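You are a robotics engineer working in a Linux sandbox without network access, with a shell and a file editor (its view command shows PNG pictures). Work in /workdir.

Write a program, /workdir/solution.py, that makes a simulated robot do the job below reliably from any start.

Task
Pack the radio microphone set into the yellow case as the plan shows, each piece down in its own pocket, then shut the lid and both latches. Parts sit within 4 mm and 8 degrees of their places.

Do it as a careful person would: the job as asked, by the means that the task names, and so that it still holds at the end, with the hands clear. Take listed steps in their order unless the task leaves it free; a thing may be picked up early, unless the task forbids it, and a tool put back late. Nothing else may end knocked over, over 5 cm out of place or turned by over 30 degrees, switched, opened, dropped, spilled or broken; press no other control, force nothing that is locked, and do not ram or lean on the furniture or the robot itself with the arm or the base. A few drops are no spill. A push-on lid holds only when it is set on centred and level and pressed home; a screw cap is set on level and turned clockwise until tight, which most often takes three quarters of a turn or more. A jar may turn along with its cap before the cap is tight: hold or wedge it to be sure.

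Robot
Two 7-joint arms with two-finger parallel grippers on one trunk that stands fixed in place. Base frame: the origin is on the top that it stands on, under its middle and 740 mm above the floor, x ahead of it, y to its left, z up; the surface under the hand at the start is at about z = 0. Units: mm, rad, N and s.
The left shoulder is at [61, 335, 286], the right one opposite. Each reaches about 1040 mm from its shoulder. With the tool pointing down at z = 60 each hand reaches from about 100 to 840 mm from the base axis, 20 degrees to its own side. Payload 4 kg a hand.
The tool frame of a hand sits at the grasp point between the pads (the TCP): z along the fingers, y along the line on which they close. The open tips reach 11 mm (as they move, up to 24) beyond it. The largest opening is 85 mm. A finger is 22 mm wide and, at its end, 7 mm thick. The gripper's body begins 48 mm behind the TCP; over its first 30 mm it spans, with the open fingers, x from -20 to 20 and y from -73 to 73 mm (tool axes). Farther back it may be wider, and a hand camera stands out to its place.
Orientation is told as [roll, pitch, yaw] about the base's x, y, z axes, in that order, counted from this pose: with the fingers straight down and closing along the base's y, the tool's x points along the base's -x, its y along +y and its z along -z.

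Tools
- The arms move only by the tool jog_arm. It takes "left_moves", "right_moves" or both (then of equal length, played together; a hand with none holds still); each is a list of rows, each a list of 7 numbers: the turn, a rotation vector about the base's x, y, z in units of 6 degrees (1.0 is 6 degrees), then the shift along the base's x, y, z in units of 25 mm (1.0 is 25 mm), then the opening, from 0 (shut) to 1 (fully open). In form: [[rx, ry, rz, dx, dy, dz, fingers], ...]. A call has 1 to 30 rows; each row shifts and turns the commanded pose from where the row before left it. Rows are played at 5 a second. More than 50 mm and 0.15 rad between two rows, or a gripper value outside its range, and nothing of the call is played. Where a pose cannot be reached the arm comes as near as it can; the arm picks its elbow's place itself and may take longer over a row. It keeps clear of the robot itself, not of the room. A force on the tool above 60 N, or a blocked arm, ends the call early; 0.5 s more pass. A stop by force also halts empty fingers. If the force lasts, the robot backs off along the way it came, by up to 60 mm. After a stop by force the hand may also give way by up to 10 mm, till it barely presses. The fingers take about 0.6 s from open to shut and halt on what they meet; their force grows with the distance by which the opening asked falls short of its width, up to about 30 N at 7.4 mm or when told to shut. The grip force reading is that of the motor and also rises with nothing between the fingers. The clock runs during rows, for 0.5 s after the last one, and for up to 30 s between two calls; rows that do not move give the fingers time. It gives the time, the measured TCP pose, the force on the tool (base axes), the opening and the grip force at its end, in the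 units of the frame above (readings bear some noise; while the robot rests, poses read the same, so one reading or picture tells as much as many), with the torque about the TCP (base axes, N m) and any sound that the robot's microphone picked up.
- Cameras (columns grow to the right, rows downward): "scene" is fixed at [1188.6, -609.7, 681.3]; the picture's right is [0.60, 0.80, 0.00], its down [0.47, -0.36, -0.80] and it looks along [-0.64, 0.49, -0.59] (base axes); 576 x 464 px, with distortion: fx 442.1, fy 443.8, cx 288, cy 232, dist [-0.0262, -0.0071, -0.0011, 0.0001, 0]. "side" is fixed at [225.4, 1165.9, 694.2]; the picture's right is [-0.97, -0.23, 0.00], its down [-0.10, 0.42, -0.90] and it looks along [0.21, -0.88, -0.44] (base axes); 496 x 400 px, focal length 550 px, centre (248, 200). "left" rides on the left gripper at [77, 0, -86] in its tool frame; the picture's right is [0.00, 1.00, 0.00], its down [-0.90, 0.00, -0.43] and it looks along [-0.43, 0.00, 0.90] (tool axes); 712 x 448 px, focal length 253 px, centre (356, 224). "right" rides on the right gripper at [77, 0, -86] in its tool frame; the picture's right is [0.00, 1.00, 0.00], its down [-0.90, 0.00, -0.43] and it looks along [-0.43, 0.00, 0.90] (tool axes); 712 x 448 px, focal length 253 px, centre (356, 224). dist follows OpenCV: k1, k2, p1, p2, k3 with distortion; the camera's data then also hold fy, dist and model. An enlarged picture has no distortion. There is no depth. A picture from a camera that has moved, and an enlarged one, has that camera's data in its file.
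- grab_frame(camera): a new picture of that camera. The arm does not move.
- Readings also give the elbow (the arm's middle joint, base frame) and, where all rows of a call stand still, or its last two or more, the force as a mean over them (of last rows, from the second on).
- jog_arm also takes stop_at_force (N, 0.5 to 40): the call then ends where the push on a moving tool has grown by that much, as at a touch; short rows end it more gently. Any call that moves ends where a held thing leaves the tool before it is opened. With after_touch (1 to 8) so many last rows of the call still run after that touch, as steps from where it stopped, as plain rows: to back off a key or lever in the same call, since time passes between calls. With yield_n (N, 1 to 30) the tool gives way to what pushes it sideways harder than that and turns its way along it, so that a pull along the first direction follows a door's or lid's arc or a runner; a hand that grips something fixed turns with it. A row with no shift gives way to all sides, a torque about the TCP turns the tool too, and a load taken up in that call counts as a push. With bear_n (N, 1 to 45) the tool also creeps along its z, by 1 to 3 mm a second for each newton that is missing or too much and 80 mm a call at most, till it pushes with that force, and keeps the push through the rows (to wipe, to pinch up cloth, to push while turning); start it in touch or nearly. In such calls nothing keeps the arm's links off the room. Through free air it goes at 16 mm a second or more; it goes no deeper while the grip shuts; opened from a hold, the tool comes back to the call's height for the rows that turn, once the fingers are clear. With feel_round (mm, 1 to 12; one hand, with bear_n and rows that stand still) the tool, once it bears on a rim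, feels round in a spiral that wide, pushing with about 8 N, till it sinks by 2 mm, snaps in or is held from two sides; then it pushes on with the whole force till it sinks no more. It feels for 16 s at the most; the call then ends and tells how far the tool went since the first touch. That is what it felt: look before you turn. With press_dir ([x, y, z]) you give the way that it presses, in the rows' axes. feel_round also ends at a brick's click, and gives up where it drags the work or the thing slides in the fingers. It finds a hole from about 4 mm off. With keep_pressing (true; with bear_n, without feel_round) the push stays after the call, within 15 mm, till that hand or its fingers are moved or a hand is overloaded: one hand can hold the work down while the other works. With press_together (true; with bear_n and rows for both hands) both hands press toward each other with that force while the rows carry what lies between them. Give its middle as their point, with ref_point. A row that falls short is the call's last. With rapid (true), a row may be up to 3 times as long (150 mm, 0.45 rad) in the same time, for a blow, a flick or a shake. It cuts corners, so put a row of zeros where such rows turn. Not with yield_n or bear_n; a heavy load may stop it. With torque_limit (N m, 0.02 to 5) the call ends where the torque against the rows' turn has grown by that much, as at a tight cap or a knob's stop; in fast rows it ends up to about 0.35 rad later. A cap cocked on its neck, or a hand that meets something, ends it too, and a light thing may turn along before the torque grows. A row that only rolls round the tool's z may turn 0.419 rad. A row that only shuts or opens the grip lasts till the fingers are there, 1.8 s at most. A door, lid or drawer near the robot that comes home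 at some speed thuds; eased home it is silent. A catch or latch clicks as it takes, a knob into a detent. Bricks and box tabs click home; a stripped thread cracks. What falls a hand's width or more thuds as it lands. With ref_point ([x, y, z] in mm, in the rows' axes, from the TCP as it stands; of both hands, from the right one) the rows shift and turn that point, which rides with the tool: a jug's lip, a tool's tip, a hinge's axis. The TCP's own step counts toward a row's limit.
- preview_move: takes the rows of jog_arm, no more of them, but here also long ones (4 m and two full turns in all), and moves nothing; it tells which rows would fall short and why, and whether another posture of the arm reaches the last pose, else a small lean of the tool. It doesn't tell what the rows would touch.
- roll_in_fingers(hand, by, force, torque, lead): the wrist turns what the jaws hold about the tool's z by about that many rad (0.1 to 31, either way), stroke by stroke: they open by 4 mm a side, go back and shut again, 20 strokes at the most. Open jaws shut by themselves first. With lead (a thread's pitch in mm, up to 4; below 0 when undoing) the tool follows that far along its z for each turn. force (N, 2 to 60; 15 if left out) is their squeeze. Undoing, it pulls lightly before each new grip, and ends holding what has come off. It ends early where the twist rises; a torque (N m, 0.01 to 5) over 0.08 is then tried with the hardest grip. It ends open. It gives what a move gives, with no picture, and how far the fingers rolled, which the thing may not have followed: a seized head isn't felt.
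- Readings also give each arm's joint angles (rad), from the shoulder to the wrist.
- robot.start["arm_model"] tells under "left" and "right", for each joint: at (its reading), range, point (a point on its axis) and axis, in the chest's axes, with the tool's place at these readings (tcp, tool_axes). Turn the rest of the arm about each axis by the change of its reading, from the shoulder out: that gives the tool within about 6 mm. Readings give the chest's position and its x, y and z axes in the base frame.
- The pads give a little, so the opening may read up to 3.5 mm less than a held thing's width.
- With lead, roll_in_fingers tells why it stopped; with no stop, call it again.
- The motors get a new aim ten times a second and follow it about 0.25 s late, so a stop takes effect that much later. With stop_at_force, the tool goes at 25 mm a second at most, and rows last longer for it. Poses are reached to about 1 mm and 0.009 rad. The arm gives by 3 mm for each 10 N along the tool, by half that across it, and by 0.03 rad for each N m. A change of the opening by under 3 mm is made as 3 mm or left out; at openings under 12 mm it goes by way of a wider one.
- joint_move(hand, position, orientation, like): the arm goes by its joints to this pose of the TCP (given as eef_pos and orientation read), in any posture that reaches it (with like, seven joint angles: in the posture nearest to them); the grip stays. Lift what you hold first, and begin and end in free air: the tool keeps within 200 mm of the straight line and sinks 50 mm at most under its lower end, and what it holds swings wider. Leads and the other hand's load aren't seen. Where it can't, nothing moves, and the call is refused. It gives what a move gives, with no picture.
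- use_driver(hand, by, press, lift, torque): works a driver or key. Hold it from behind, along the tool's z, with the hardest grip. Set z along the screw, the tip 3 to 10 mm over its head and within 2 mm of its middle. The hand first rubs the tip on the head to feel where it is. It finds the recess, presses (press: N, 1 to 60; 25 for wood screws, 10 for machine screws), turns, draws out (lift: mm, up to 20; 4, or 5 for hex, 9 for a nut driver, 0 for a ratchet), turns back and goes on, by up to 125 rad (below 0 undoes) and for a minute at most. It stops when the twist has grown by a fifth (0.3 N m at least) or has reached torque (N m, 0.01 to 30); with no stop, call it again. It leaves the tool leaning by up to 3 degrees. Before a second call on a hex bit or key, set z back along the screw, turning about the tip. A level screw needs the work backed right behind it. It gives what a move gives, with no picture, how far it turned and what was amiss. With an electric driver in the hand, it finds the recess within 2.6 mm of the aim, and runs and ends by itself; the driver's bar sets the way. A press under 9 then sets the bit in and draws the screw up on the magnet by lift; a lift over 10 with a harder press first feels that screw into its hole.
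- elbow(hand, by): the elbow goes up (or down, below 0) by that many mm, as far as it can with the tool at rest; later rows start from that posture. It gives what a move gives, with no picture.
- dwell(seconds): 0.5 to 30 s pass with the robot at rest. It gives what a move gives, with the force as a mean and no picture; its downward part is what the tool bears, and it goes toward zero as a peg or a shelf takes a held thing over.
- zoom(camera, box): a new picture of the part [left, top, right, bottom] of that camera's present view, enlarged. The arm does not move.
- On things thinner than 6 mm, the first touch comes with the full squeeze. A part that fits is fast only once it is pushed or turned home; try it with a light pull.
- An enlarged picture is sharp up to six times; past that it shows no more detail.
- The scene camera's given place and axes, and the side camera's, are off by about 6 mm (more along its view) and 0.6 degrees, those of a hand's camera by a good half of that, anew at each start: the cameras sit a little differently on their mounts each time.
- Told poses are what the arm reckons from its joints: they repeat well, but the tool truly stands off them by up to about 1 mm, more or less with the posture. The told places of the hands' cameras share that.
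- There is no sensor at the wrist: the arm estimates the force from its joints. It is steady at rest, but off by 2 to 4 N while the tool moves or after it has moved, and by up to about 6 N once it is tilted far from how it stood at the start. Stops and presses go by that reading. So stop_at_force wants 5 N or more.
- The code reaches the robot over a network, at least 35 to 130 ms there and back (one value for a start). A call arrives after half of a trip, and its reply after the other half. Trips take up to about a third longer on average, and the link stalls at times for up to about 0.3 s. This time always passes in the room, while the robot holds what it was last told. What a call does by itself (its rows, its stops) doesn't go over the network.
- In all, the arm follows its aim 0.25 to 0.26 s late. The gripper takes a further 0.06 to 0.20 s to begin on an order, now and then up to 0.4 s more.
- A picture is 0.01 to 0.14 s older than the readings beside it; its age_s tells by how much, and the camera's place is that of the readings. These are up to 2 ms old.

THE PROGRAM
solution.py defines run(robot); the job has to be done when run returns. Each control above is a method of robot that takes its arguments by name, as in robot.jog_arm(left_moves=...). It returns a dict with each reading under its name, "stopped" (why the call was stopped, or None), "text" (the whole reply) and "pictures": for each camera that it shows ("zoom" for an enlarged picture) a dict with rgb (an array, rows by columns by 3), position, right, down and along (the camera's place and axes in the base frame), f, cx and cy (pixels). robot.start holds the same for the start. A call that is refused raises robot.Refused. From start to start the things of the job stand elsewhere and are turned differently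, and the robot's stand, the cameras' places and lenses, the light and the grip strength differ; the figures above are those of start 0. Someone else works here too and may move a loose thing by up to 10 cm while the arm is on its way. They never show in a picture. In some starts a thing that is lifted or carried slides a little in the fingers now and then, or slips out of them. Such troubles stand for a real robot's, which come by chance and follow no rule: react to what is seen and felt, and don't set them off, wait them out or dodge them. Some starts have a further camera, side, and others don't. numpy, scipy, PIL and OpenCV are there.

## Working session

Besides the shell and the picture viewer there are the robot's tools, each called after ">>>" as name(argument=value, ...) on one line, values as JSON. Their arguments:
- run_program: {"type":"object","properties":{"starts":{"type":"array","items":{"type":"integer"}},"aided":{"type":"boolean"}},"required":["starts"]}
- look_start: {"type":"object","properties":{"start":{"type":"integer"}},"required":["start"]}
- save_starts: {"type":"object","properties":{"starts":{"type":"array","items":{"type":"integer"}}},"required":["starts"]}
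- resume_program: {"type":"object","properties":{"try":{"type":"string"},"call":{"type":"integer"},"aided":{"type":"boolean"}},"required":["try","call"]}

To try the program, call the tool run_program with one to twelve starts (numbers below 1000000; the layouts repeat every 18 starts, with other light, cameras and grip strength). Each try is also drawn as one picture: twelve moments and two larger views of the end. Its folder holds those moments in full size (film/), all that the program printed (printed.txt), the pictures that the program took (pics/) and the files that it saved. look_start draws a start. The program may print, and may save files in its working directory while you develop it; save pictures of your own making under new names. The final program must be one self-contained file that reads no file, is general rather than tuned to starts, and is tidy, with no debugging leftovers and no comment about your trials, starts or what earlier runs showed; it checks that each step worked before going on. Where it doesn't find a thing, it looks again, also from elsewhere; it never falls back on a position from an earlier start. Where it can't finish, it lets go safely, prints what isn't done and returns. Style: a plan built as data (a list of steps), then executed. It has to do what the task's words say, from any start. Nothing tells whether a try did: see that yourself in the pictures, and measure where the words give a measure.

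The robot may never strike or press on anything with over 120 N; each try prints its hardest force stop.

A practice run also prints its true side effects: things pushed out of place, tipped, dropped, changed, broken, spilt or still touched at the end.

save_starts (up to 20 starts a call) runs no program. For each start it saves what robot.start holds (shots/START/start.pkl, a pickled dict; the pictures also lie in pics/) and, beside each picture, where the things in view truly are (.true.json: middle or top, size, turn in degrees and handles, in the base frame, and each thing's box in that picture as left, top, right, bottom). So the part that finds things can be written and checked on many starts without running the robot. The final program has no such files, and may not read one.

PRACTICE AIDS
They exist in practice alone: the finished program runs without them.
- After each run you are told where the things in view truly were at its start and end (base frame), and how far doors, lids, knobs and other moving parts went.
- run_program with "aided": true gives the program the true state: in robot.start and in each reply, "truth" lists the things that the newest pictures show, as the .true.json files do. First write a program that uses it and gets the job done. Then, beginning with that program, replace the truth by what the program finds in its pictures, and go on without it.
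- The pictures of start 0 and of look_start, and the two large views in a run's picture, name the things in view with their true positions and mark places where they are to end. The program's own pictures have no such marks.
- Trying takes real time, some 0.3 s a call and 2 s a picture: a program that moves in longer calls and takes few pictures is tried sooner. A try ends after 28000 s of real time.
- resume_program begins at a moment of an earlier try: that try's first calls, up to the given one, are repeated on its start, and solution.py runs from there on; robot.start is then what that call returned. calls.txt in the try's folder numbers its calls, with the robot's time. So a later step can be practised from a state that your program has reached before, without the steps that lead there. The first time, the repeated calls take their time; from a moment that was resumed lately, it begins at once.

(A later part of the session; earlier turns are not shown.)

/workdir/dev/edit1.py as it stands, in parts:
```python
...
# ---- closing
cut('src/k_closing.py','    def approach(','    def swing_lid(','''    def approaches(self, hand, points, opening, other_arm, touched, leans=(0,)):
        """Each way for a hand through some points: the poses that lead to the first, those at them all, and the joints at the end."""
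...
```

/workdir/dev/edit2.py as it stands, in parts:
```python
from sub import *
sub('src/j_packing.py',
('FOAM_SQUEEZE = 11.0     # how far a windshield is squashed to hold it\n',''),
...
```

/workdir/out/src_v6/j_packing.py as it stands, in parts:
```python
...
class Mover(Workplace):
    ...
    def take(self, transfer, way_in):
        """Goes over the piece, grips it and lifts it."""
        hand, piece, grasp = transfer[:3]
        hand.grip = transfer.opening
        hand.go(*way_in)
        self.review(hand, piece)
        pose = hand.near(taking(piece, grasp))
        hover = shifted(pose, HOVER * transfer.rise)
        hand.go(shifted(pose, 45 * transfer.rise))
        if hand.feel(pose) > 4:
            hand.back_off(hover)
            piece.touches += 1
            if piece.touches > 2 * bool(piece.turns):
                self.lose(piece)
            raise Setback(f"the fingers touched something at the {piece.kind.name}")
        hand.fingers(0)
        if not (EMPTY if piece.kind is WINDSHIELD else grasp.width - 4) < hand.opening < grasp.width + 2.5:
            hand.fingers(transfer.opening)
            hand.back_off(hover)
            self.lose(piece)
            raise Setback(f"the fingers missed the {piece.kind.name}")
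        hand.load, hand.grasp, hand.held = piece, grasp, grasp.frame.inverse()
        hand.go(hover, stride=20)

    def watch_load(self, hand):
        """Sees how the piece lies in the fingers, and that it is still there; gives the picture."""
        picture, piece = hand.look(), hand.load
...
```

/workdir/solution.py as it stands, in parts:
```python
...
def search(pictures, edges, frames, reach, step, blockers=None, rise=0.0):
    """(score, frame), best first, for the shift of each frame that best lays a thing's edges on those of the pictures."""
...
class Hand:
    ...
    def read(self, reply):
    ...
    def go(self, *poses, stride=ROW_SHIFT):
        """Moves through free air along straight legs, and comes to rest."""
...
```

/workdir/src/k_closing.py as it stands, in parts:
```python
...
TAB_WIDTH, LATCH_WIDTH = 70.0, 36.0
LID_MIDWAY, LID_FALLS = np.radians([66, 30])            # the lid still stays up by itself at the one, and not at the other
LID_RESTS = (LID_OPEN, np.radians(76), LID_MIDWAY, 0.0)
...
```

```bash
cd /workdir; python - <<'E'
import re
p='src/j_packing.py'; s=open(p).read()
s=s.replace('''        """Goes over the piece, grips it and lifts it."""''','''        """Goes over the piece, grips it, lifts it and sees how it hangs."""''')
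s=s.replace('''        hand.go(hover, stride=20)

    def watch_load''','''        hand.go(hover, stride=20)
        self.watch_load(hand)

    def watch_load''')
open(p,'w').write(s)
p='src/k_closing.py'; s=open(p).read()
s=s.replace("LID_MIDWAY, LID_FALLS = np.radians([66, 30])            # the lid","LID_MIDWAY, LID_FALLS = np.radians([66, 30])    # the lid")
open(p,'w').write(s)
E
sed -n '/    def route/,/^def \|^class /p' src/c_arm.py | head -80; python dev/build.py; python -m pyflakes solution.py 2>&1 | head; grep -n "open(\|np.load\|pickle\|truth\|imread\|imwrite\|debug\|truetype" solution.py
```

```text
    def route(self, joints, start, goal, spheres, loaded=False, detours=150, approved=lambda poses: True):
        """A clear way that the arm can follow, or None."""
        goals = self.windings(joints, start, goal)
        patience = 10
        for options in zip(*(self.ways(start, end, loaded, detours) for end in goals)):
            for poses in options:
                if self.free(poses, spheres):
                    arrival = self.trace(joints, poses)
                    if arrival is not None and approved(poses[1:]):
                        return Route(poses[1:], arrival)
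                    patience -= 1
                    if not patience:
                        return None
        return None
2569 lines
python3.13: No module named pyflakes
```

```bash
cd /workdir; sed -n '/^class Space/,/    def route/p' src/c_arm.py; ls dev | tail -40
```

```text
class Space:
    """The room that one arm has to move in."""

    def __init__(self, arm, solids):
        self.arm = arm
        self.for_links = Solids(solids)
        self.for_hand = Solids([*solids, arm.base])

    def gaps(self, poses, spheres):
        """The clearance of spheres that ride on the tool, at each pose."""
        centres = np.einsum("nij,kj->nki", tool_axes(poses), spheres[:, :3]) + poses[:, None, :3]
        return self.for_hand.clearance(centres, spheres[:, 3])

    def link_gaps(self, elbows, wrists):
        """The links' clearance; toward the elbow each of them curves out to its own side of the hinge."""
        share = np.linspace(0, 1, 13)[:, None]
        upper = self.arm.shoulder + share[3:] * (elbows - self.arm.shoulder)[:, None]
        fore = elbows[:, None] + share * (wrists - elbows)[:, None]
        aside = ELBOW_BULGE * unit(np.cross(elbows - self.arm.shoulder, wrists - elbows))[:, None]
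        return self.for_links.clearance(np.concatenate([upper, fore, upper[:, -5:] - aside, fore[:, :4] + aside], axis=1), LINK_RADIUS)

    def arm_gaps(self, poses):
        """The links' clearance at poses with the elbow on top (below 0 where out of reach), and the stretch."""
        elbows, wrists, stretch, allowed = self.arm.elbow_up(poses)
        return np.where(allowed, self.link_gaps(elbows, wrists), -1.0), stretch

    def trace(self, joints, poses):
        """The joint angles after straight legs through poses, or None if the arm jams or its links hit something."""
        track = self.arm.follow(joints, between(poses))
        if track is None:
            return None
        points = np.array([self.arm.forward(q)[0] for q in np.r_[track[:-1:2], track[-1:]]])
        gaps = self.link_gaps(points[:, 3], points[:, 5])
        return track[-1] if gaps.min() >= min(LINK_GAP, gaps[0] - 1) else None

    def free(self, poses, spheres):
        """Whether the hand keeps well clear on the way; near the ends it may be as close as it is there."""
        way = between(poses)
        gaps = self.arm_gaps(way)[0]
        if gaps.min() < min(LINK_GAP, gaps[0] - 1):
            return False
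        gaps = self.gaps(way, spheres)
        run = np.r_[0, np.cumsum(np.linalg.norm(np.diff(way[:, :3], axis=0), axis=1))]
        need = np.minimum(ROUTE_GAP, np.minimum(gaps[0] - 2 + 0.08 * run, gaps[-1] - 2 + 0.08 * (run[-1] - run)))
        return gaps[-1] > 0 and (gaps >= need).all()

    def windings(self, joints, start, goal):
        """The goal with each yaw that the wrist can turn to from here."""
        swing = self.arm.bearing(goal) - self.arm.bearing(start)
        turns = sorted(wrap(goal[5] - start[5]) + 2 * np.pi * np.arange(-1, 2), key=abs)
        return [np.r_[goal[:5], start[5] + by] for by in turns
                if abs(joints[6] + self.arm.twist * (by - swing)) < np.pi + 0.4]

    def ways(self, start, goal, loaded, count):
        """Lists of corner poses from start to goal: plain ones first, then detours, short and low ones first."""
        def raised(pose, height, along_tool=False):
            way = unit(self.arm.wrist(pose) - pose[:3]) if along_tool else UP
            return shifted(pose, way * max(height - pose[2], 0) / way[2])

        def effort(poses):
            poses = np.array(poses)
            return np.linalg.norm(np.diff(poses[:, :3], axis=0), axis=1).sum() + loaded * 2 * poses[:, 2].max()

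        top = max(start[2], goal[2])
        found = [[start, raised(start, h), raised(goal, h), goal] for h in (top, top + 50, 250, 390) if h >= top]
        dice = np.random.default_rng(0)
        for _ in range(count):
            height = dice.uniform(min(start[2], goal[2], 200), 420)
            a, b = (raised(pose, height * dice.choice([1, 1, 0.7, 0]), dice.random() < 0.5) for pose in (start, goal))
            shares = np.sort(dice.uniform(0.1, 0.9, dice.integers(1, 3)))
            aside = dice.normal(0, 130, 2)
            vias = []
            for share, turned in zip(shares, np.sort(np.clip(shares + dice.normal(0, 0.4, len(shares)), 0, 1))):
                via = np.r_[a[:2] + share * (b[:2] - a[:2]) + aside + dice.normal(0, 70, 2), height, a[3:] + turned * (b[3:] - a[3:])]
                if not loaded:
                    via[3:5] *= dice.integers(2)
                vias.append(via)
            found.append([start, a, *vias, b, goal])
        return [[start, goal]] + sorted(found, key=effort)

    def route(self, joints, start, goal, spheres, loaded=False, detours=150, approved=lambda poses: True):
p2.py
p3.py
probe.py
probe2.py
q1.py
q2.py
q3.py
q4.py
q5.py
q6.py
r1.py
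s1.py
s2.py
s3.py
s4.py
show.py
show2.py
show3.py
sub.py
summ.py
t1.py
t2.py
t3.py
t4.py
tools.py
v1.py
v2.py
v3.py
v4.py
v5.py
v6.py
v7.py
v8.py
vis.py
watches.py
x1.py
x2.py
y1.py
y2.py
y3.py
```

```bash
cd /workdir; python - <<'E'
import ast,collections,re
src=open('solution.py').read(); t=ast.parse(src)
used=collections.Counter()
for n in ast.walk(t):
    if isinstance(n,ast.Name) and isinstance(n.ctx,ast.Load): used[n.id]+=1
    if isinstance(n,ast.Attribute) and isinstance(n.ctx,ast.Load): used[n.attr]+=1
defs=[]
for n in ast.walk(t):
    if isinstance(n,(ast.FunctionDef,ast.ClassDef)): defs.append(n.name)
for n in t.body:
    if isinstance(n,ast.Assign):
        for x in ast.walk(n.targets[0]):
            if isinstance(x,ast.Name): defs.append(x.id)
    if isinstance(n,(ast.Import,ast.ImportFrom)):
        defs+= [a.asname or a.name for a in n.names]
print('unused',[d for d in defs if not used[d] and not d.startswith('__')])
print([l for l in src.splitlines() if re.search(r'(?i)\b(trial|start \d|run \d|earlier|debug|todo|tuned)\b',l)])
print(max(map(len,src.splitlines())), [l.strip() for l in src.splitlines() if 'print(' in l])
E
cp solution.py out/solution_v7.py; rm -rf out/src_v7; cp -r src out/src_v7
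```

```text
unused []
[]
153 ['print(f"{name}: {setback}")', 'print(f"Not done: could not {step.name}", *job.undone(), sep="; ")', 'print("The set is packed, and the lid and both latches are shut.")']
```

>>> run_program(starts=[207,208,209,210,211,212,213,214,215,216,217,218])

```text
start 207: the program ran to its end; ended at 1147 s after 718 calls; force stops 0; side effects: none; picture: runs/053_start207/film.png
truly, at the start (base frame, mm): yellow case middle [425.0, -91.0, 31.0], turned 138.0 degrees; radio receiver middle [472.0, -393.0, 32.0], turned 136.0 degrees; mains adapter middle [152.0, -43.0, 28.0], turned 53.0 degrees; lapel tin middle [241.0, 160.0, 26.0], turned -44.0 degrees; red belt pack middle [179.0, 299.0, 33.0], turned -177.0 degrees; blue belt pack middle [583.0, -382.0, 33.0], turned -74.0 degrees; spare cell middle [665.0, -320.0, 29.0], turned 59.0 degrees; spare cell middle [147.0, 58.0, 29.0], turned -55.0 degrees; windshield middle [647.0, -251.0, 30.0], turned 45.0 degrees; windshield middle [248.0, 37.0, 30.0], turned 79.0 degrees; red vocal microphone middle [784.0, -235.0, 19.0], turned -46.0 degrees; blue vocal microphone middle [317.0, 229.0, 19.0], turned 139.0 degrees; yellow case lid middle [302.0, -226.0, 183.0], turned to 100.0 degrees (shut 0.0, open 100.0); yellow case right latch middle [465.0, 101.0, 23.0], turned to 70.0 degrees (shut 0.0, open 70.0); yellow case left latch middle [613.0, -33.0, 23.0], turned to 70.0 degrees (shut 0.0, open 70.0); packing plan middle [430.0, -621.0, 133.0], turned 135.0 degrees
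truly, at the end (base frame, mm): yellow case middle [425.0, -91.0, 31.0], turned 138.0 degrees; radio receiver middle [430.0, -198.0, 58.0], turned 138.0 degrees; mains adapter middle [339.0, -116.0, 54.0], turned 138.0 degrees; lapel tin middle [285.0, -67.0, 52.0], turned 138.0 degrees; red belt pack middle [492.0, -182.0, 59.0], turned 137.0 degrees; blue belt pack middle [434.0, -129.0, 59.0], turned 137.0 degrees; spare cell middle [379.0, -78.0, 55.0], turned 137.0 degrees; spare cell middle [331.0, -35.0, 55.0], turned 137.0 degrees; windshield middle [569.0, -109.0, 56.0], turned -174.0 degrees; windshield middle [357.0, 10.0, 56.0], turned -48.0 degrees; red vocal microphone middle [476.0, -96.0, 54.0], turned -42.0 degrees; blue vocal microphone middle [452.0, -2.0, 54.0], turned 138.0 degrees; packing plan middle [430.0, -621.0, 133.0], turned 135.0 degrees
truly, parts that move: yellow case lid turns from 0 (shut) to 100 (open) degrees: 100 at the start, -0 to 100 on the way, -0 at the end; yellow case right latch turns from 0 (shut) to 70 (open) degrees: 70 at the start, 0 to 70 on the way, 0 at the end; yellow case left latch turns from 0 (shut) to 70 (open) degrees: 70 at the start, -0 to 70 on the way, 0 at the end
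park a hand: the right hand has no clear way
park a hand: the left hand has no clear way
shut the right latch: the latch did not click
The set is packed, and the lid and both latches are shut.

start 208: the program ran to its end; ended at 1068 s after 654 calls; force stops 0; side effects: none; picture: runs/053_start208/film.png
truly, at the start (base frame, mm): yellow case middle [396.0, -99.0, 31.0], turned 135.0 degrees; radio receiver middle [511.0, -391.0, 32.0], turned -48.0 degrees; mains adapter middle [180.0, 186.0, 28.0], turned -45.0 degrees; lapel tin middle [81.0, -73.0, 26.0], turned 100.0 degrees; red belt pack middle [130.0, 128.0, 33.0], turned 109.0 degrees; blue belt pack middle [570.0, -19.0, 33.0], turned 30.0 degrees; spare cell middle [600.0, -186.0, 29.0], turned 110.0 degrees; spare cell middle [402.0, 129.0, 29.0], turned 53.0 degrees; windshield middle [674.0, -284.0, 30.0], turned -21.0 degrees; windshield middle [194.0, 39.0, 30.0], turned -100.0 degrees; red vocal microphone middle [736.0, -189.0, 19.0], turned -35.0 degrees; blue vocal microphone middle [293.0, 218.0, 19.0], turned 141.0 degrees; yellow case lid middle [267.0, -228.0, 183.0], turned to 100.0 degrees (shut 0.0, open 100.0); packing plan middle [436.0, -549.0, 133.0], turned 133.0 degrees; yellow case right latch middle [445.0, 91.0, 23.0], turned to 70.0 degrees (shut 0.0, open 70.0); yellow case left latch middle [586.0, -50.0, 23.0], turned to 70.0 degrees (shut 0.0, open 70.0)
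truly, at the end (base frame, mm): yellow case middle [396.0, -99.0, 31.0], turned 135.0 degrees; radio receiver middle [395.0, -206.0, 58.0], turned 135.0 degrees; mains adapter middle [309.0, -120.0, 54.0], turned 135.0 degrees; lapel tin middle [257.0, -68.0, 52.0], turned 135.0 degrees; red belt pack middle [460.0, -194.0, 59.0], turned 135.0 degrees; blue belt pack middle [405.0, -138.0, 59.0], turned 135.0 degrees; spare cell middle [350.0, -84.0, 55.0], turned 135.0 degrees; spare cell middle [303.0, -38.0, 55.0], turned 135.0 degrees; windshield middle [539.0, -122.0, 56.0], turned -160.0 degrees; windshield middle [332.0, 5.0, 56.0], turned 122.0 degrees; red vocal microphone middle [446.0, -106.0, 54.0], turned -45.0 degrees; blue vocal microphone middle [426.0, -11.0, 54.0], turned 136.0 degrees; packing plan middle [436.0, -549.0, 133.0], turned 133.0 degrees
truly, parts that move: yellow case lid turns from 0 (shut) to 100 (open) degrees: 100 at the start, -0 to 100 on the way, -0 at the end; yellow case right latch turns from 0 (shut) to 70 (open) degrees: 70 at the start, 0 to 70 on the way, 0 at the end; yellow case left latch turns from 0 (shut) to 70 (open) degrees: 70 at the start, -0 to 70 on the way, 0 at the end
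The set is packed, and the lid and both latches are shut.

start 209: the program ran to its end; ended at 1067 s after 681 calls; force stops 0; side effects: none; picture: runs/053_start209/film.png
truly, at the start (base frame, mm): yellow case middle [431.0, -134.0, 31.0], turned 135.0 degrees; radio receiver middle [599.0, -331.0, 32.0], turned -99.0 degrees; mains adapter middle [168.0, 62.0, 28.0], turned 127.0 degrees; lapel tin middle [125.0, 151.0, 26.0], turned -115.0 degrees; red belt pack middle [109.0, -187.0, 33.0], turned 122.0 degrees; blue belt pack middle [618.0, -483.0, 33.0], turned 70.0 degrees; spare cell middle [679.0, -436.0, 29.0], turned 34.0 degrees; spare cell middle [207.0, 287.0, 29.0], turned 147.0 degrees; windshield middle [775.0, -424.0, 30.0], turned -27.0 degrees; windshield middle [520.0, 15.0, 30.0], turned 119.0 degrees; red vocal microphone middle [783.0, -233.0, 19.0], turned -47.0 degrees; blue vocal microphone middle [296.0, 173.0, 19.0], turned 140.0 degrees; yellow case lid middle [302.0, -263.0, 183.0], turned to 100.0 degrees (shut 0.0, open 100.0); yellow case right latch middle [480.0, 56.0, 23.0], turned to 70.0 degrees (shut 0.0, open 70.0); packing plan middle [445.0, -575.0, 133.0], turned 137.0 degrees; yellow case left latch middle [622.0, -85.0, 23.0], turned to 70.0 degrees (shut 0.0, open 70.0)
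truly, at the end (base frame, mm): yellow case middle [431.0, -134.0, 31.0], turned 135.0 degrees; radio receiver middle [431.0, -242.0, 58.0], turned 135.0 degrees; mains adapter middle [345.0, -156.0, 54.0], turned 135.0 degrees; lapel tin middle [292.0, -103.0, 52.0], turned 136.0 degrees; red belt pack middle [496.0, -228.0, 59.0], turned 135.0 degrees; blue belt pack middle [439.0, -175.0, 59.0], turned 135.0 degrees; spare cell middle [386.0, -119.0, 55.0], turned 136.0 degrees; spare cell middle [338.0, -74.0, 55.0], turned 135.0 degrees; windshield middle [573.0, -159.0, 56.0], turned -160.0 degrees; windshield middle [370.0, -29.0, 56.0], turned -12.0 degrees; red vocal microphone middle [481.0, -142.0, 54.0], turned -45.0 degrees; blue vocal microphone middle [461.0, -46.0, 54.0], turned 135.0 degrees; packing plan middle [445.0, -575.0, 133.0], turned 137.0 degrees
truly, parts that move: yellow case lid turns from 0 (shut) to 100 (open) degrees: 100 at the start, -0 to 100 on the way, -0 at the end; yellow case right latch turns from 0 (shut) to 70 (open) degrees: 70 at the start, -0 to 70 on the way, 0 at the end; yellow case left latch turns from 0 (shut) to 70 (open) degrees: 70 at the start, 0 to 70 on the way, 0 at the end
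The set is packed, and the lid and both latches are shut.

start 210: the program ran to its end; ended at 1487 s after 915 calls; force stops 0; side effects: none; picture: runs/053_start210/film.png
truly, at the start (base frame, mm): yellow case middle [444.0, -121.0, 31.0], turned 134.0 degrees; radio receiver middle [582.0, -346.0, 32.0], turned 36.0 degrees; mains adapter middle [159.0, -90.0, 28.0], turned 75.0 degrees; lapel tin middle [209.0, 186.0, 26.0], turned 121.0 degrees; red belt pack middle [200.0, 10.0, 33.0], turned -88.0 degrees; blue belt pack middle [661.0, -402.0, 33.0], turned -59.0 degrees; spare cell middle [779.0, -394.0, 29.0], turned -69.0 degrees; spare cell middle [448.0, 118.0, 29.0], turned 107.0 degrees; windshield middle [642.0, -217.0, 30.0], turned 26.0 degrees; windshield middle [246.0, 77.0, 30.0], turned 12.0 degrees; red vocal microphone middle [794.0, -238.0, 19.0], turned -52.0 degrees; blue vocal microphone middle [324.0, 232.0, 19.0], turned 129.0 degrees; yellow case lid middle [313.0, -248.0, 183.0], turned to 100.0 degrees (shut 0.0, open 100.0); yellow case right latch middle [495.0, 69.0, 23.0], turned to 70.0 degrees (shut 0.0, open 70.0); packing plan middle [513.0, -610.0, 133.0], turned 125.0 degrees; yellow case left latch middle [634.0, -74.0, 23.0], turned to 70.0 degrees (shut 0.0, open 70.0)
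truly, at the end (base frame, mm): yellow case middle [444.0, -121.0, 31.0], turned 134.0 degrees; radio receiver middle [441.0, -227.0, 58.0], turned 134.0 degrees; mains adapter middle [356.0, -141.0, 54.0], turned 134.0 degrees; lapel tin middle [306.0, -88.0, 52.0], turned 135.0 degrees; red belt pack middle [506.0, -217.0, 59.0], turned 134.0 degrees; blue belt pack middle [451.0, -159.0, 59.0], turned 134.0 degrees; spare cell middle [399.0, -106.0, 55.0], turned 134.0 degrees; spare cell middle [352.0, -59.0, 55.0], turned 134.0 degrees; windshield middle [585.0, -147.0, 56.0], turned -118.0 degrees; windshield middle [384.0, -16.0, 56.0], turned 145.0 degrees; red vocal microphone middle [494.0, -128.0, 54.0], turned -45.0 degrees; blue vocal microphone middle [475.0, -34.0, 54.0], turned 134.0 degrees; packing plan middle [513.0, -610.0, 133.0], turned 125.0 degrees
truly, parts that move: yellow case lid turns from 0 (shut) to 100 (open) degrees: 100 at the start, -0 to 100 on the way, -0 at the end; yellow case right latch turns from 0 (shut) to 70 (open) degrees: 70 at the start, -0 to 70 on the way, 0 at the end; yellow case left latch turns from 0 (shut) to 70 (open) degrees: 70 at the start, -0 to 70 on the way, 0 at the end
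fill the inner cell pocket if that is easy: the right hand was stopped (stopped in row 6 (right hand): the held thing left the tool; the commanded pose is now the measured one)
free the right hand: the spare cell has slipped out of the fingers
raise a hand: the right hand has no clear way
fill the inner cell pocket if that is easy: the fingers touched something at the spare cell
fill the inner cell pocket if that is easy: not where it was: spare cell
fill the inner cell pocket if that is easy: the left hand was stopped (stopped in row 5 (left hand): the held thing left the tool; the commanded pose is now the measured one)
free the left hand: the spare cell has slipped out of the fingers
The set is packed, and the lid and both latches are shut.

start 211: the program ran to its end; ended at 1178 s after 746 calls; force stops 0; side effects: none; picture: runs/053_start211/film.png
truly, at the start (base frame, mm): yellow case middle [415.0, -100.0, 31.0], turned 135.0 degrees; radio receiver middle [637.0, -330.0, 32.0], turned -131.0 degrees; mains adapter middle [143.0, 279.0, 28.0], turned -116.0 degrees; lapel tin middle [141.0, 48.0, 26.0], turned -72.0 degrees; red belt pack middle [233.0, 50.0, 33.0], turned -44.0 degrees; blue belt pack middle [753.0, -410.0, 33.0], turned -170.0 degrees; spare cell middle [496.0, -314.0, 29.0], turned 161.0 degrees; spare cell middle [189.0, -41.0, 29.0], turned -131.0 degrees; windshield middle [559.0, 3.0, 30.0], turned -12.0 degrees; windshield middle [82.0, 129.0, 30.0], turned -133.0 degrees; red vocal microphone middle [741.0, -209.0, 19.0], turned -61.0 degrees; blue vocal microphone middle [281.0, 182.0, 19.0], turned 124.0 degrees; packing plan middle [418.0, -498.0, 133.0], turned 127.0 degrees; yellow case lid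 middle [285.0, -228.0, 183.0], turned to 100.0 degrees (shut 0.0, open 100.0); yellow case right latch middle [465.0, 90.0, 23.0], turned to 70.0 degrees (shut 0.0, open 70.0); yellow case left latch middle [606.0, -52.0, 23.0], turned to 70.0 degrees (shut 0.0, open 70.0)
truly, at the end (base frame, mm): yellow case middle [415.0, -100.0, 31.0], turned 135.0 degrees; radio receiver middle [415.0, -206.0, 58.0], turned 135.0 degrees; mains adapter middle [329.0, -121.0, 54.0], turned 135.0 degrees; lapel tin middle [275.0, -69.0, 52.0], turned 135.0 degrees; red belt pack middle [478.0, -194.0, 59.0], turned 135.0 degrees; blue belt pack middle [424.0, -139.0, 59.0], turned 135.0 degrees; spare cell middle [371.0, -85.0, 55.0], turned 135.0 degrees; spare cell middle [324.0, -38.0, 55.0], turned 135.0 degrees; windshield middle [353.0, 6.0, 56.0], turned 125.0 degrees; windshield middle [557.0, -125.0, 56.0], turned -4.0 degrees; red vocal microphone middle [465.0, -107.0, 54.0], turned -45.0 degrees; blue vocal microphone middle [446.0, -11.0, 54.0], turned 135.0 degrees; packing plan middle [418.0, -498.0, 133.0], turned 127.0 degrees
truly, parts that move: yellow case lid turns from 0 (shut) to 100 (open) degrees: 100 at the start, -0 to 100 on the way, -0 at the end; yellow case right latch turns from 0 (shut) to 70 (open) degrees: 70 at the start, -0 to 70 on the way, 0 at the end; yellow case left latch turns from 0 (shut) to 70 (open) degrees: 70 at the start, -0 to 70 on the way, 0 at the end
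fill the adapter pocket: the fingers missed the mains adapter
The set is packed, and the lid and both latches are shut.

start 212: the program ran to its end; ended at 2215 s after 1216 calls; force stops 0; side effects: none; picture: runs/053_start212/film.png
truly, at the start (base frame, mm): yellow case middle [444.0, -124.0, 31.0], turned 139.0 degrees; radio receiver middle [830.0, -438.0, 32.0], turned 60.0 degrees; mains adapter middle [221.0, 27.0, 28.0], turned 20.0 degrees; lapel tin middle [113.0, 93.0, 26.0], turned 152.0 degrees; red belt pack middle [319.0, 94.0, 33.0], turned -100.0 degrees; blue belt pack middle [613.0, -306.0, 33.0], turned 37.0 degrees; spare cell middle [555.0, -453.0, 29.0], turned 74.0 degrees; windshield middle [785.0, -367.0, 30.0], turned 106.0 degrees; windshield middle [211.0, 133.0, 30.0], turned 179.0 degrees; red vocal microphone middle [785.0, -241.0, 19.0], turned -46.0 degrees; blue vocal microphone middle [340.0, 225.0, 19.0], turned 132.0 degrees; yellow case lid middle [326.0, -263.0, 183.0], turned to 100.0 degrees (shut 0.0, open 100.0); yellow case right latch middle [478.0, 70.0, 23.0], turned to 70.0 degrees (shut 0.0, open 70.0); packing plan middle [458.0, -648.0, 133.0], turned 134.0 degrees; yellow case left latch middle [630.0, -60.0, 23.0], turned to 70.0 degrees (shut 0.0, open 70.0)
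truly, at the end (base frame, mm): yellow case middle [445.0, -124.0, 31.0], turned 139.0 degrees; radio receiver middle [453.0, -229.0, 58.0], turned 140.0 degrees; mains adapter middle [359.0, -151.0, 54.0], turned 139.0 degrees; lapel tin middle [304.0, -104.0, 52.0], turned 139.0 degrees; red belt pack middle [517.0, -214.0, 59.0], turned 140.0 degrees; blue belt pack middle [456.0, -162.0, 59.0], turned 139.0 degrees; spare cell middle [348.0, -71.0, 55.0], turned 139.0 degrees; spare cell middle [399.0, -113.0, 55.0], turned 140.0 degrees; windshield middle [589.0, -137.0, 56.0], turned -30.0 degrees; windshield middle [375.0, -25.0, 56.0], turned 38.0 degrees; red vocal microphone middle [495.0, -128.0, 54.0], turned -41.0 degrees; blue vocal microphone middle [468.0, -34.0, 54.0], turned 139.0 degrees; packing plan middle [458.0, -648.0, 133.0], turned 134.0 degrees
truly, parts that move: yellow case lid turns from 0 (shut) to 100 (open) degrees: 100 at the start, -0 to 100 on the way, -0 at the end; yellow case right latch turns from 0 (shut) to 70 (open) degrees: 70 at the start, -0 to 70 on the way, 0 at the end; yellow case left latch turns from 0 (shut) to 70 (open) degrees: 70 at the start, -0 to 70 on the way, 0 at the end
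fill the adapter pocket if that is easy: the left hand was stopped (stopped in row 6 (left hand): the held thing left the tool; the commanded pose is now the measured one)
free the left hand: the mains adapter has slipped out of the fingers
fill the adapter pocket if that is easy: the left hand was stopped (stopped in row 6 (left hand): the held thing left the tool; the commanded pose is now the measured one)
free the left hand: the mains adapter has slipped out of the fingers
fill the receiver pocket: the fingers missed the receiver
The set is packed, and the lid and both latches are shut.

start 213: the program ran to its end; ended at 962 s after 639 calls; force stops 0; side effects: none; picture: runs/053_start213/film.png
truly, at the start (base frame, mm): yellow case middle [400.0, -98.0, 31.0], turned 135.0 degrees; radio receiver middle [506.0, -346.0, 32.0], turned -81.0 degrees; mains adapter middle [176.0, 40.0, 28.0], turned -4.0 degrees; lapel tin middle [41.0, 195.0, 26.0], turned -4.0 degrees; red belt pack middle [250.0, 80.0, 33.0], turned -177.0 degrees; blue belt pack middle [616.0, -468.0, 33.0], turned -61.0 degrees; spare cell middle [720.0, -172.0, 29.0], turned -130.0 degrees; spare cell middle [111.0, 89.0, 29.0], turned 3.0 degrees; windshield middle [632.0, -93.0, 30.0], turned 63.0 degrees; windshield middle [419.0, 145.0, 30.0], turned -55.0 degrees; red vocal microphone middle [669.0, -318.0, 19.0], turned -45.0 degrees; blue vocal microphone middle [248.0, 215.0, 19.0], turned 138.0 degrees; yellow case lid middle [271.0, -226.0, 183.0], turned to 100.0 degrees (shut 0.0, open 100.0); yellow case left latch middle [591.0, -49.0, 23.0], turned to 70.0 degrees (shut 0.0, open 70.0); yellow case right latch middle [450.0, 92.0, 23.0], turned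 to 70.0 degrees (shut 0.0, open 70.0)
truly, at the end (base frame, mm): yellow case middle [400.0, -98.0, 31.0], turned 135.0 degrees; radio receiver middle [399.0, -204.0, 58.0], turned 135.0 degrees; mains adapter middle [314.0, -119.0, 54.0], turned 135.0 degrees; lapel tin middle [261.0, -66.0, 52.0], turned 134.0 degrees; red belt pack middle [462.0, -192.0, 59.0], turned 134.0 degrees; blue belt pack middle [408.0, -136.0, 59.0], turned 135.0 degrees; spare cell middle [356.0, -83.0, 55.0], turned 135.0 degrees; spare cell middle [307.0, -36.0, 55.0], turned 135.0 degrees; windshield middle [544.0, -122.0, 56.0], turned -71.0 degrees; windshield middle [339.0, 8.0, 56.0], turned 81.0 degrees; red vocal microphone middle [450.0, -105.0, 54.0], turned -46.0 degrees; blue vocal microphone middle [431.0, -9.0, 54.0], turned 135.0 degrees; packing plan middle [438.0, -599.0, 133.0], turned 138.0 degrees
truly, parts that move: yellow case lid turns from 0 (shut) to 100 (open) degrees: 100 at the start, -0 to 100 on the way, -0 at the end; yellow case left latch turns from 0 (shut) to 70 (open) degrees: 70 at the start, 0 to 70 on the way, 0 at the end; yellow case right latch turns from 0 (shut) to 70 (open) degrees: 70 at the start, 0 to 70 on the way, 0 at the end
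The set is packed, and the lid and both latches are shut.

start 214: the program ran to its end; ended at 1084 s after 701 calls; force stops 0; side effects: none; picture: runs/053_start214/film.png
truly, at the start (base frame, mm): yellow case middle [427.0, -138.0, 31.0], turned 137.0 degrees; radio receiver middle [565.0, -380.0, 32.0], turned 156.0 degrees; mains adapter middle [143.0, 74.0, 28.0], turned -126.0 degrees; lapel tin middle [55.0, 217.0, 26.0], turned -110.0 degrees; red belt pack middle [215.0, 168.0, 33.0], turned 72.0 degrees; blue belt pack middle [684.0, -520.0, 33.0], turned -104.0 degrees; spare cell middle [698.0, -359.0, 29.0], turned -156.0 degrees; spare cell middle [428.0, 159.0, 29.0], turned 36.0 degrees; windshield middle [551.0, 20.0, 30.0], turned 148.0 degrees; windshield middle [147.0, -112.0, 30.0], turned -106.0 degrees; red vocal microphone middle [791.0, -272.0, 19.0], turned -42.0 degrees; blue vocal microphone middle [297.0, 249.0, 19.0], turned 140.0 degrees; packing plan middle [424.0, -553.0, 133.0], turned 124.0 degrees; yellow case lid middle [302.0, -271.0, 183.0], turned to 100.0 degrees (shut 0.0, open 100.0); yellow case right latch middle [470.0, 54.0, 23.0], turned to 70.0 degrees (shut 0.0, open 70.0); yellow case left latch middle [616.0, -83.0, 23.0], turned to 70.0 degrees (shut 0.0, open 70.0)
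truly, at the end (base frame, mm): yellow case middle [427.0, -138.0, 31.0], turned 137.0 degrees; radio receiver middle [430.0, -244.0, 58.0], turned 137.0 degrees; mains adapter middle [341.0, -161.0, 54.0], turned 137.0 degrees; lapel tin middle [288.0, -110.0, 52.0], turned 136.0 degrees; red belt pack middle [494.0, -231.0, 59.0], turned 137.0 degrees; blue belt pack middle [438.0, -176.0, 59.0], turned 137.0 degrees; spare cell middle [380.0, -125.0, 55.0], turned 137.0 degrees; spare cell middle [334.0, -81.0, 55.0], turned 137.0 degrees; windshield middle [363.0, -35.0, 56.0], turned -7.0 degrees; windshield middle [570.0, -158.0, 56.0], turned 27.0 degrees; red vocal microphone middle [477.0, -144.0, 54.0], turned -43.0 degrees; blue vocal microphone middle [454.0, -49.0, 54.0], turned 137.0 degrees; packing plan middle [424.0, -553.0, 133.0], turned 124.0 degrees
truly, parts that move: yellow case lid turns from 0 (shut) to 100 (open) degrees: 100 at the start, -0 to 100 on the way, -0 at the end; yellow case right latch turns from 0 (shut) to 70 (open) degrees: 70 at the start, 0 to 70 on the way, 0 at the end; yellow case left latch turns from 0 (shut) to 70 (open) degrees: 70 at the start, -0 to 70 on the way, 0 at the end
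fill the right windshield pocket if that is easy: the fingers missed the windshield
park a hand: the right hand has no clear way
park a hand: the right hand has no clear way
The set is packed, and the lid and both latches are shut.

start 215: the program ran to its end; ended at 1160 s after 748 calls; force stops 0; side effects: none; picture: runs/053_start215/film.png
truly, at the start (base frame, mm): yellow case middle [431.0, -134.0, 31.0], turned 135.0 degrees; radio receiver middle [694.0, -344.0, 32.0], turned -115.0 degrees; mains adapter middle [273.0, 103.0, 28.0], turned 76.0 degrees; lapel tin middle [148.0, 156.0, 26.0], turned -30.0 degrees; red belt pack middle [431.0, 120.0, 33.0], turned 29.0 degrees; blue belt pack middle [725.0, -500.0, 33.0], turned -23.0 degrees; spare cell middle [619.0, -497.0, 29.0], turned -1.0 degrees; spare cell middle [211.0, 301.0, 29.0], turned -23.0 degrees; windshield middle [444.0, -395.0, 30.0], turned -19.0 degrees; windshield middle [189.0, 51.0, 30.0], turned 10.0 degrees; red vocal microphone middle [780.0, -223.0, 19.0], turned -41.0 degrees; blue vocal microphone middle [323.0, 211.0, 19.0], turned 135.0 degrees; yellow case lid middle [302.0, -263.0, 183.0], turned to 100.0 degrees (shut 0.0, open 100.0); yellow case right latch middle [480.0, 56.0, 23.0], turned to 70.0 degrees (shut 0.0, open 70.0); packing plan middle [493.0, -661.0, 133.0], turned 135.0 degrees; yellow case left latch middle [622.0, -85.0, 23.0], turned to 70.0 degrees (shut 0.0, open 70.0)
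truly, at the end (base frame, mm): yellow case middle [431.0, -134.0, 31.0], turned 135.0 degrees; radio receiver middle [431.0, -241.0, 58.0], turned 135.0 degrees; mains adapter middle [345.0, -155.0, 54.0], turned 135.0 degrees; lapel tin middle [293.0, -103.0, 52.0], turned 135.0 degrees; red belt pack middle [496.0, -230.0, 59.0], turned 135.0 degrees; blue belt pack middle [441.0, -175.0, 59.0], turned 135.0 degrees; spare cell middle [387.0, -120.0, 55.0], turned 136.0 degrees; spare cell middle [340.0, -74.0, 55.0], turned 135.0 degrees; windshield middle [575.0, -158.0, 56.0], turned -63.0 degrees; windshield middle [370.0, -29.0, 56.0], turned -112.0 degrees; red vocal microphone middle [481.0, -142.0, 54.0], turned -45.0 degrees; blue vocal microphone middle [462.0, -47.0, 54.0], turned 135.0 degrees; packing plan middle [493.0, -661.0, 133.0], turned 135.0 degrees
truly, parts that move: yellow case lid turns from 0 (shut) to 100 (open) degrees: 100 at the start, -0 to 100 on the way, -0 at the end; yellow case right latch turns from 0 (shut) to 70 (open) degrees: 70 at the start, 0 to 70 on the way, 0 at the end; yellow case left latch turns from 0 (shut) to 70 (open) degrees: 70 at the start, 0 to 70 on the way, 0 at the end
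fill the receiver pocket if that is easy: the receiver does not sit in the receiver pocket
The set is packed, and the lid and both latches are shut.

start 216: the program ran to its end; ended at 1202 s after 714 calls; force stops 0; side effects: none; picture: runs/053_start216/film.png
truly, at the start (base frame, mm): yellow case middle [400.0, -103.0, 31.0], turned 127.0 degrees; radio receiver middle [580.0, -452.0, 32.0], turned 132.0 degrees; mains adapter middle [127.0, 70.0, 28.0], turned 66.0 degrees; lapel tin middle [161.0, -148.0, 26.0], turned 93.0 degrees; red belt pack middle [420.0, 153.0, 33.0], turned 131.0 degrees; blue belt pack middle [654.0, -235.0, 33.0], turned 28.0 degrees; spare cell middle [858.0, -301.0, 29.0], turned 42.0 degrees; spare cell middle [286.0, 151.0, 29.0], turned 6.0 degrees; windshield middle [531.0, -335.0, 30.0], turned -28.0 degrees; windshield middle [234.0, 108.0, 30.0], turned 117.0 degrees; red vocal microphone middle [748.0, -190.0, 19.0], turned -42.0 degrees; blue vocal microphone middle [309.0, 256.0, 19.0], turned 135.0 degrees; yellow case lid middle [254.0, -213.0, 183.0], turned to 100.0 degrees (shut 0.0, open 100.0); packing plan middle [452.0, -555.0, 133.0], turned 135.0 degrees; yellow case right latch middle [476.0, 78.0, 23.0], turned to 70.0 degrees (shut 0.0, open 70.0); yellow case left latch middle [595.0, -82.0, 23.0], turned to 70.0 degrees (shut 0.0, open 70.0)
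truly, at the end (base frame, mm): yellow case middle [400.0, -103.0, 31.0], turned 127.0 degrees; radio receiver middle [384.0, -209.0, 58.0], turned 127.0 degrees; mains adapter middle [312.0, -113.0, 54.0], turned 127.0 degrees; lapel tin middle [267.0, -54.0, 52.0], turned 127.0 degrees; red belt pack middle [449.0, -205.0, 59.0], turned 127.0 degrees; blue belt pack middle [403.0, -143.0, 59.0], turned 127.0 degrees; spare cell middle [357.0, -83.0, 55.0], turned 127.0 degrees; spare cell middle [318.0, -31.0, 55.0], turned 127.0 degrees; windshield middle [538.0, -148.0, 56.0], turned 95.0 degrees; windshield middle [354.0, 10.0, 56.0], turned -122.0 degrees; red vocal microphone middle [449.0, -118.0, 54.0], turned -53.0 degrees; blue vocal microphone middle [443.0, -20.0, 54.0], turned 127.0 degrees; packing plan middle [452.0, -555.0, 133.0], turned 135.0 degrees
truly, parts that move: yellow case lid turns from 0 (shut) to 100 (open) degrees: 100 at the start, -0 to 100 on the way, -0 at the end; yellow case right latch turns from 0 (shut) to 70 (open) degrees: 70 at the start, 0 to 70 on the way, 0 at the end; yellow case left latch turns from 0 (shut) to 70 (open) degrees: 70 at the start, 0 to 70 on the way, 0 at the end
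The set is packed, and the lid and both latches are shut.

start 217: the program ran to its end; ended at 1130 s after 716 calls; force stops 0; side effects: none; picture: runs/053_start217/film.png
truly, at the start (base frame, mm): yellow case middle [459.0, -144.0, 31.0], turned 132.0 degrees; radio receiver middle [541.0, -444.0, 32.0], turned -43.0 degrees; mains adapter middle [240.0, 15.0, 28.0], turned -59.0 degrees; lapel tin middle [175.0, 194.0, 26.0], turned 147.0 degrees; red belt pack middle [302.0, 86.0, 33.0], turned 1.0 degrees; blue belt pack middle [629.0, -288.0, 33.0], turned -89.0 degrees; spare cell middle [700.0, -467.0, 29.0], turned 150.0 degrees; spare cell middle [200.0, 117.0, 29.0], turned -102.0 degrees; windshield middle [730.0, -377.0, 30.0], turned -80.0 degrees; windshield middle [72.0, 93.0, 30.0], turned 131.0 degrees; red vocal microphone middle [808.0, -257.0, 19.0], turned -40.0 degrees; blue vocal microphone middle [353.0, 205.0, 19.0], turned 136.0 degrees; yellow case lid middle [324.0, -267.0, 183.0], turned to 100.0 degrees (shut 0.0, open 100.0); yellow case right latch middle [516.0, 44.0, 23.0], turned to 70.0 degrees (shut 0.0, open 70.0); packing plan middle [433.0, -571.0, 133.0], turned 137.0 degrees; yellow case left latch middle [651.0, -104.0, 23.0], turned to 70.0 degrees (shut 0.0, open 70.0)
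truly, at the end (base frame, mm): yellow case middle [459.0, -144.0, 31.0], turned 132.0 degrees; radio receiver middle [452.0, -250.0, 58.0], turned 131.0 degrees; mains adapter middle [371.0, -161.0, 54.0], turned 132.0 degrees; lapel tin middle [322.0, -106.0, 52.0], turned 133.0 degrees; red belt pack middle [518.0, -242.0, 59.0], turned 132.0 degrees; blue belt pack middle [465.0, -184.0, 59.0], turned 133.0 degrees; spare cell middle [414.0, -128.0, 55.0], turned 132.0 degrees; spare cell middle [370.0, -80.0, 55.0], turned 133.0 degrees; windshield middle [601.0, -175.0, 56.0], turned 53.0 degrees; windshield middle [401.0, -37.0, 56.0], turned -85.0 degrees; red vocal microphone middle [508.0, -154.0, 54.0], turned -48.0 degrees; blue vocal microphone middle [493.0, -58.0, 54.0], turned 132.0 degrees; packing plan middle [433.0, -571.0, 133.0], turned 137.0 degrees
truly, parts that move: yellow case lid turns from 0 (shut) to 100 (open) degrees: 100 at the start, -0 to 100 on the way, -0 at the end; yellow case right latch turns from 0 (shut) to 70 (open) degrees: 70 at the start, -0 to 70 on the way, 0 at the end; yellow case left latch turns from 0 (shut) to 70 (open) degrees: 70 at the start, -0 to 70 on the way, 0 at the end
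fill the right windshield pocket if that is easy: not where it was: windshield
fill the inner cell pocket if that is easy: the right hand was stopped (stopped in row 10 (right hand): the held thing left the tool; the commanded pose is now the measured one)
free the right hand: the spare cell has slipped out of the fingers
The set is packed, and the lid and both latches are shut.

start 218: the program ran to its end; ended at 949 s after 624 calls; force stops 0; side effects: none; picture: runs/053_start218/film.png
truly, at the start (base frame, mm): yellow case middle [426.0, -107.0, 31.0], turned 134.0 degrees; radio receiver middle [579.0, -425.0, 32.0], turned 70.0 degrees; mains adapter middle [246.0, 64.0, 28.0], turned -48.0 degrees; lapel tin middle [-3.0, 176.0, 26.0], turned 136.0 degrees; red belt pack middle [93.0, 108.0, 33.0], turned 156.0 degrees; blue belt pack middle [643.0, -301.0, 33.0], turned 134.0 degrees; spare cell middle [515.0, -378.0, 29.0], turned 59.0 degrees; spare cell middle [316.0, 128.0, 29.0], turned -124.0 degrees; windshield middle [656.0, -221.0, 30.0], turned 107.0 degrees; windshield middle [150.0, 212.0, 30.0], turned 81.0 degrees; red vocal microphone middle [742.0, -204.0, 19.0], turned -47.0 degrees; blue vocal microphone middle [314.0, 251.0, 19.0], turned 132.0 degrees; yellow case lid middle [295.0, -235.0, 183.0], turned to 100.0 degrees (shut 0.0, open 100.0); yellow case right latch middle [477.0, 82.0, 23.0], turned to 70.0 degrees (shut 0.0, open 70.0); yellow case left latch middle [617.0, -61.0, 23.0], turned to 70.0 degrees (shut 0.0, open 70.0); packing plan middle [423.0, -542.0, 133.0], turned 135.0 degrees
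truly, at the end (base frame, mm): yellow case middle [426.0, -107.0, 31.0], turned 134.0 degrees; radio receiver middle [424.0, -214.0, 58.0], turned 134.0 degrees; mains adapter middle [339.0, -127.0, 54.0], turned 134.0 degrees; lapel tin middle [287.0, -74.0, 52.0], turned 134.0 degrees; red belt pack middle [488.0, -202.0, 59.0], turned 134.0 degrees; blue belt pack middle [434.0, -146.0, 59.0], turned 134.0 degrees; spare cell middle [381.0, -92.0, 55.0], turned 134.0 degrees; spare cell middle [333.0, -45.0, 55.0], turned 134.0 degrees; windshield middle [569.0, -133.0, 56.0], turned -123.0 degrees; windshield middle [365.0, -1.0, 56.0], turned -147.0 degrees; red vocal microphone middle [476.0, -115.0, 54.0], turned -45.0 degrees; blue vocal microphone middle [457.0, -20.0, 54.0], turned 134.0 degrees; packing plan middle [423.0, -542.0, 133.0], turned 135.0 degrees
truly, parts that move: yellow case lid turns from 0 (shut) to 100 (open) degrees: 100 at the start, -0 to 100 on the way, -0 at the end; yellow case right latch turns from 0 (shut) to 70 (open) degrees: 70 at the start, -0 to 70 on the way, 0 at the end; yellow case left latch turns from 0 (shut) to 70 (open) degrees: 70 at the start, 0 to 70 on the way, 0 at the end
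The set is packed, and the lid and both latches are shut.
```

```bash
cd /workdir; cmp solution.py out/solution_v7.py && echo same; cat dev/endcheck.py; ls runs | grep 053; ls runs/053_start216 | head -20
```

```text
same
import numpy as np,sys
# order: case, receiver, adapter, tin, red pack, blue pack, cell, cell, wind, wind, red mic, blue mic ; x y z yaw
P=[[(-75.2,76,58,0)],[(46.1,76,54,0)],[(120.3,76,52,0)],[(-112.2,22,59,0)],[(-34.1,22,59,0)],*[[(108.3,22,55,0),(42.1,22,55,0)]]*2,*[[(118.2,-30.2,56,None),(-118.2,-84.2,56,None)]]*2,[(-41.1,-30.2,54,180)],[(41.1,-84.2,54,0)]]
for line in sys.stdin:
    if not line.strip(): continue
    n,*r=line.split('|'); r=[np.array(x.split(),float) for x in r]; c=r[0]; a=np.radians(c[3]); R=np.array([[np.cos(a),np.sin(a)],[-np.sin(a),np.cos(a)]]); d=[];y=[]
    assert len(r)==12
    for v,o in zip(r[1:],P):
        q=np.r_[R@(v[:2]-c[:2]),v[2]]; p=min(o,key=lambda p:np.linalg.norm(q-p[:3])); d.append(np.linalg.norm(q-p[:3])); y.append(0 if p[3] is None else abs((v[3]-c[3]-p[3]+180)%360-180))
    print(n,'worst mm %.1f'%max(d),'worst deg',max(y))
053_start207
053_start208
053_start209
053_start210
053_start211
053_start212
053_start213
053_start214
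053_start215
053_start216
053_start217
053_start218
calls.txt
film
film.png
pics
printed.txt
solution.py
```

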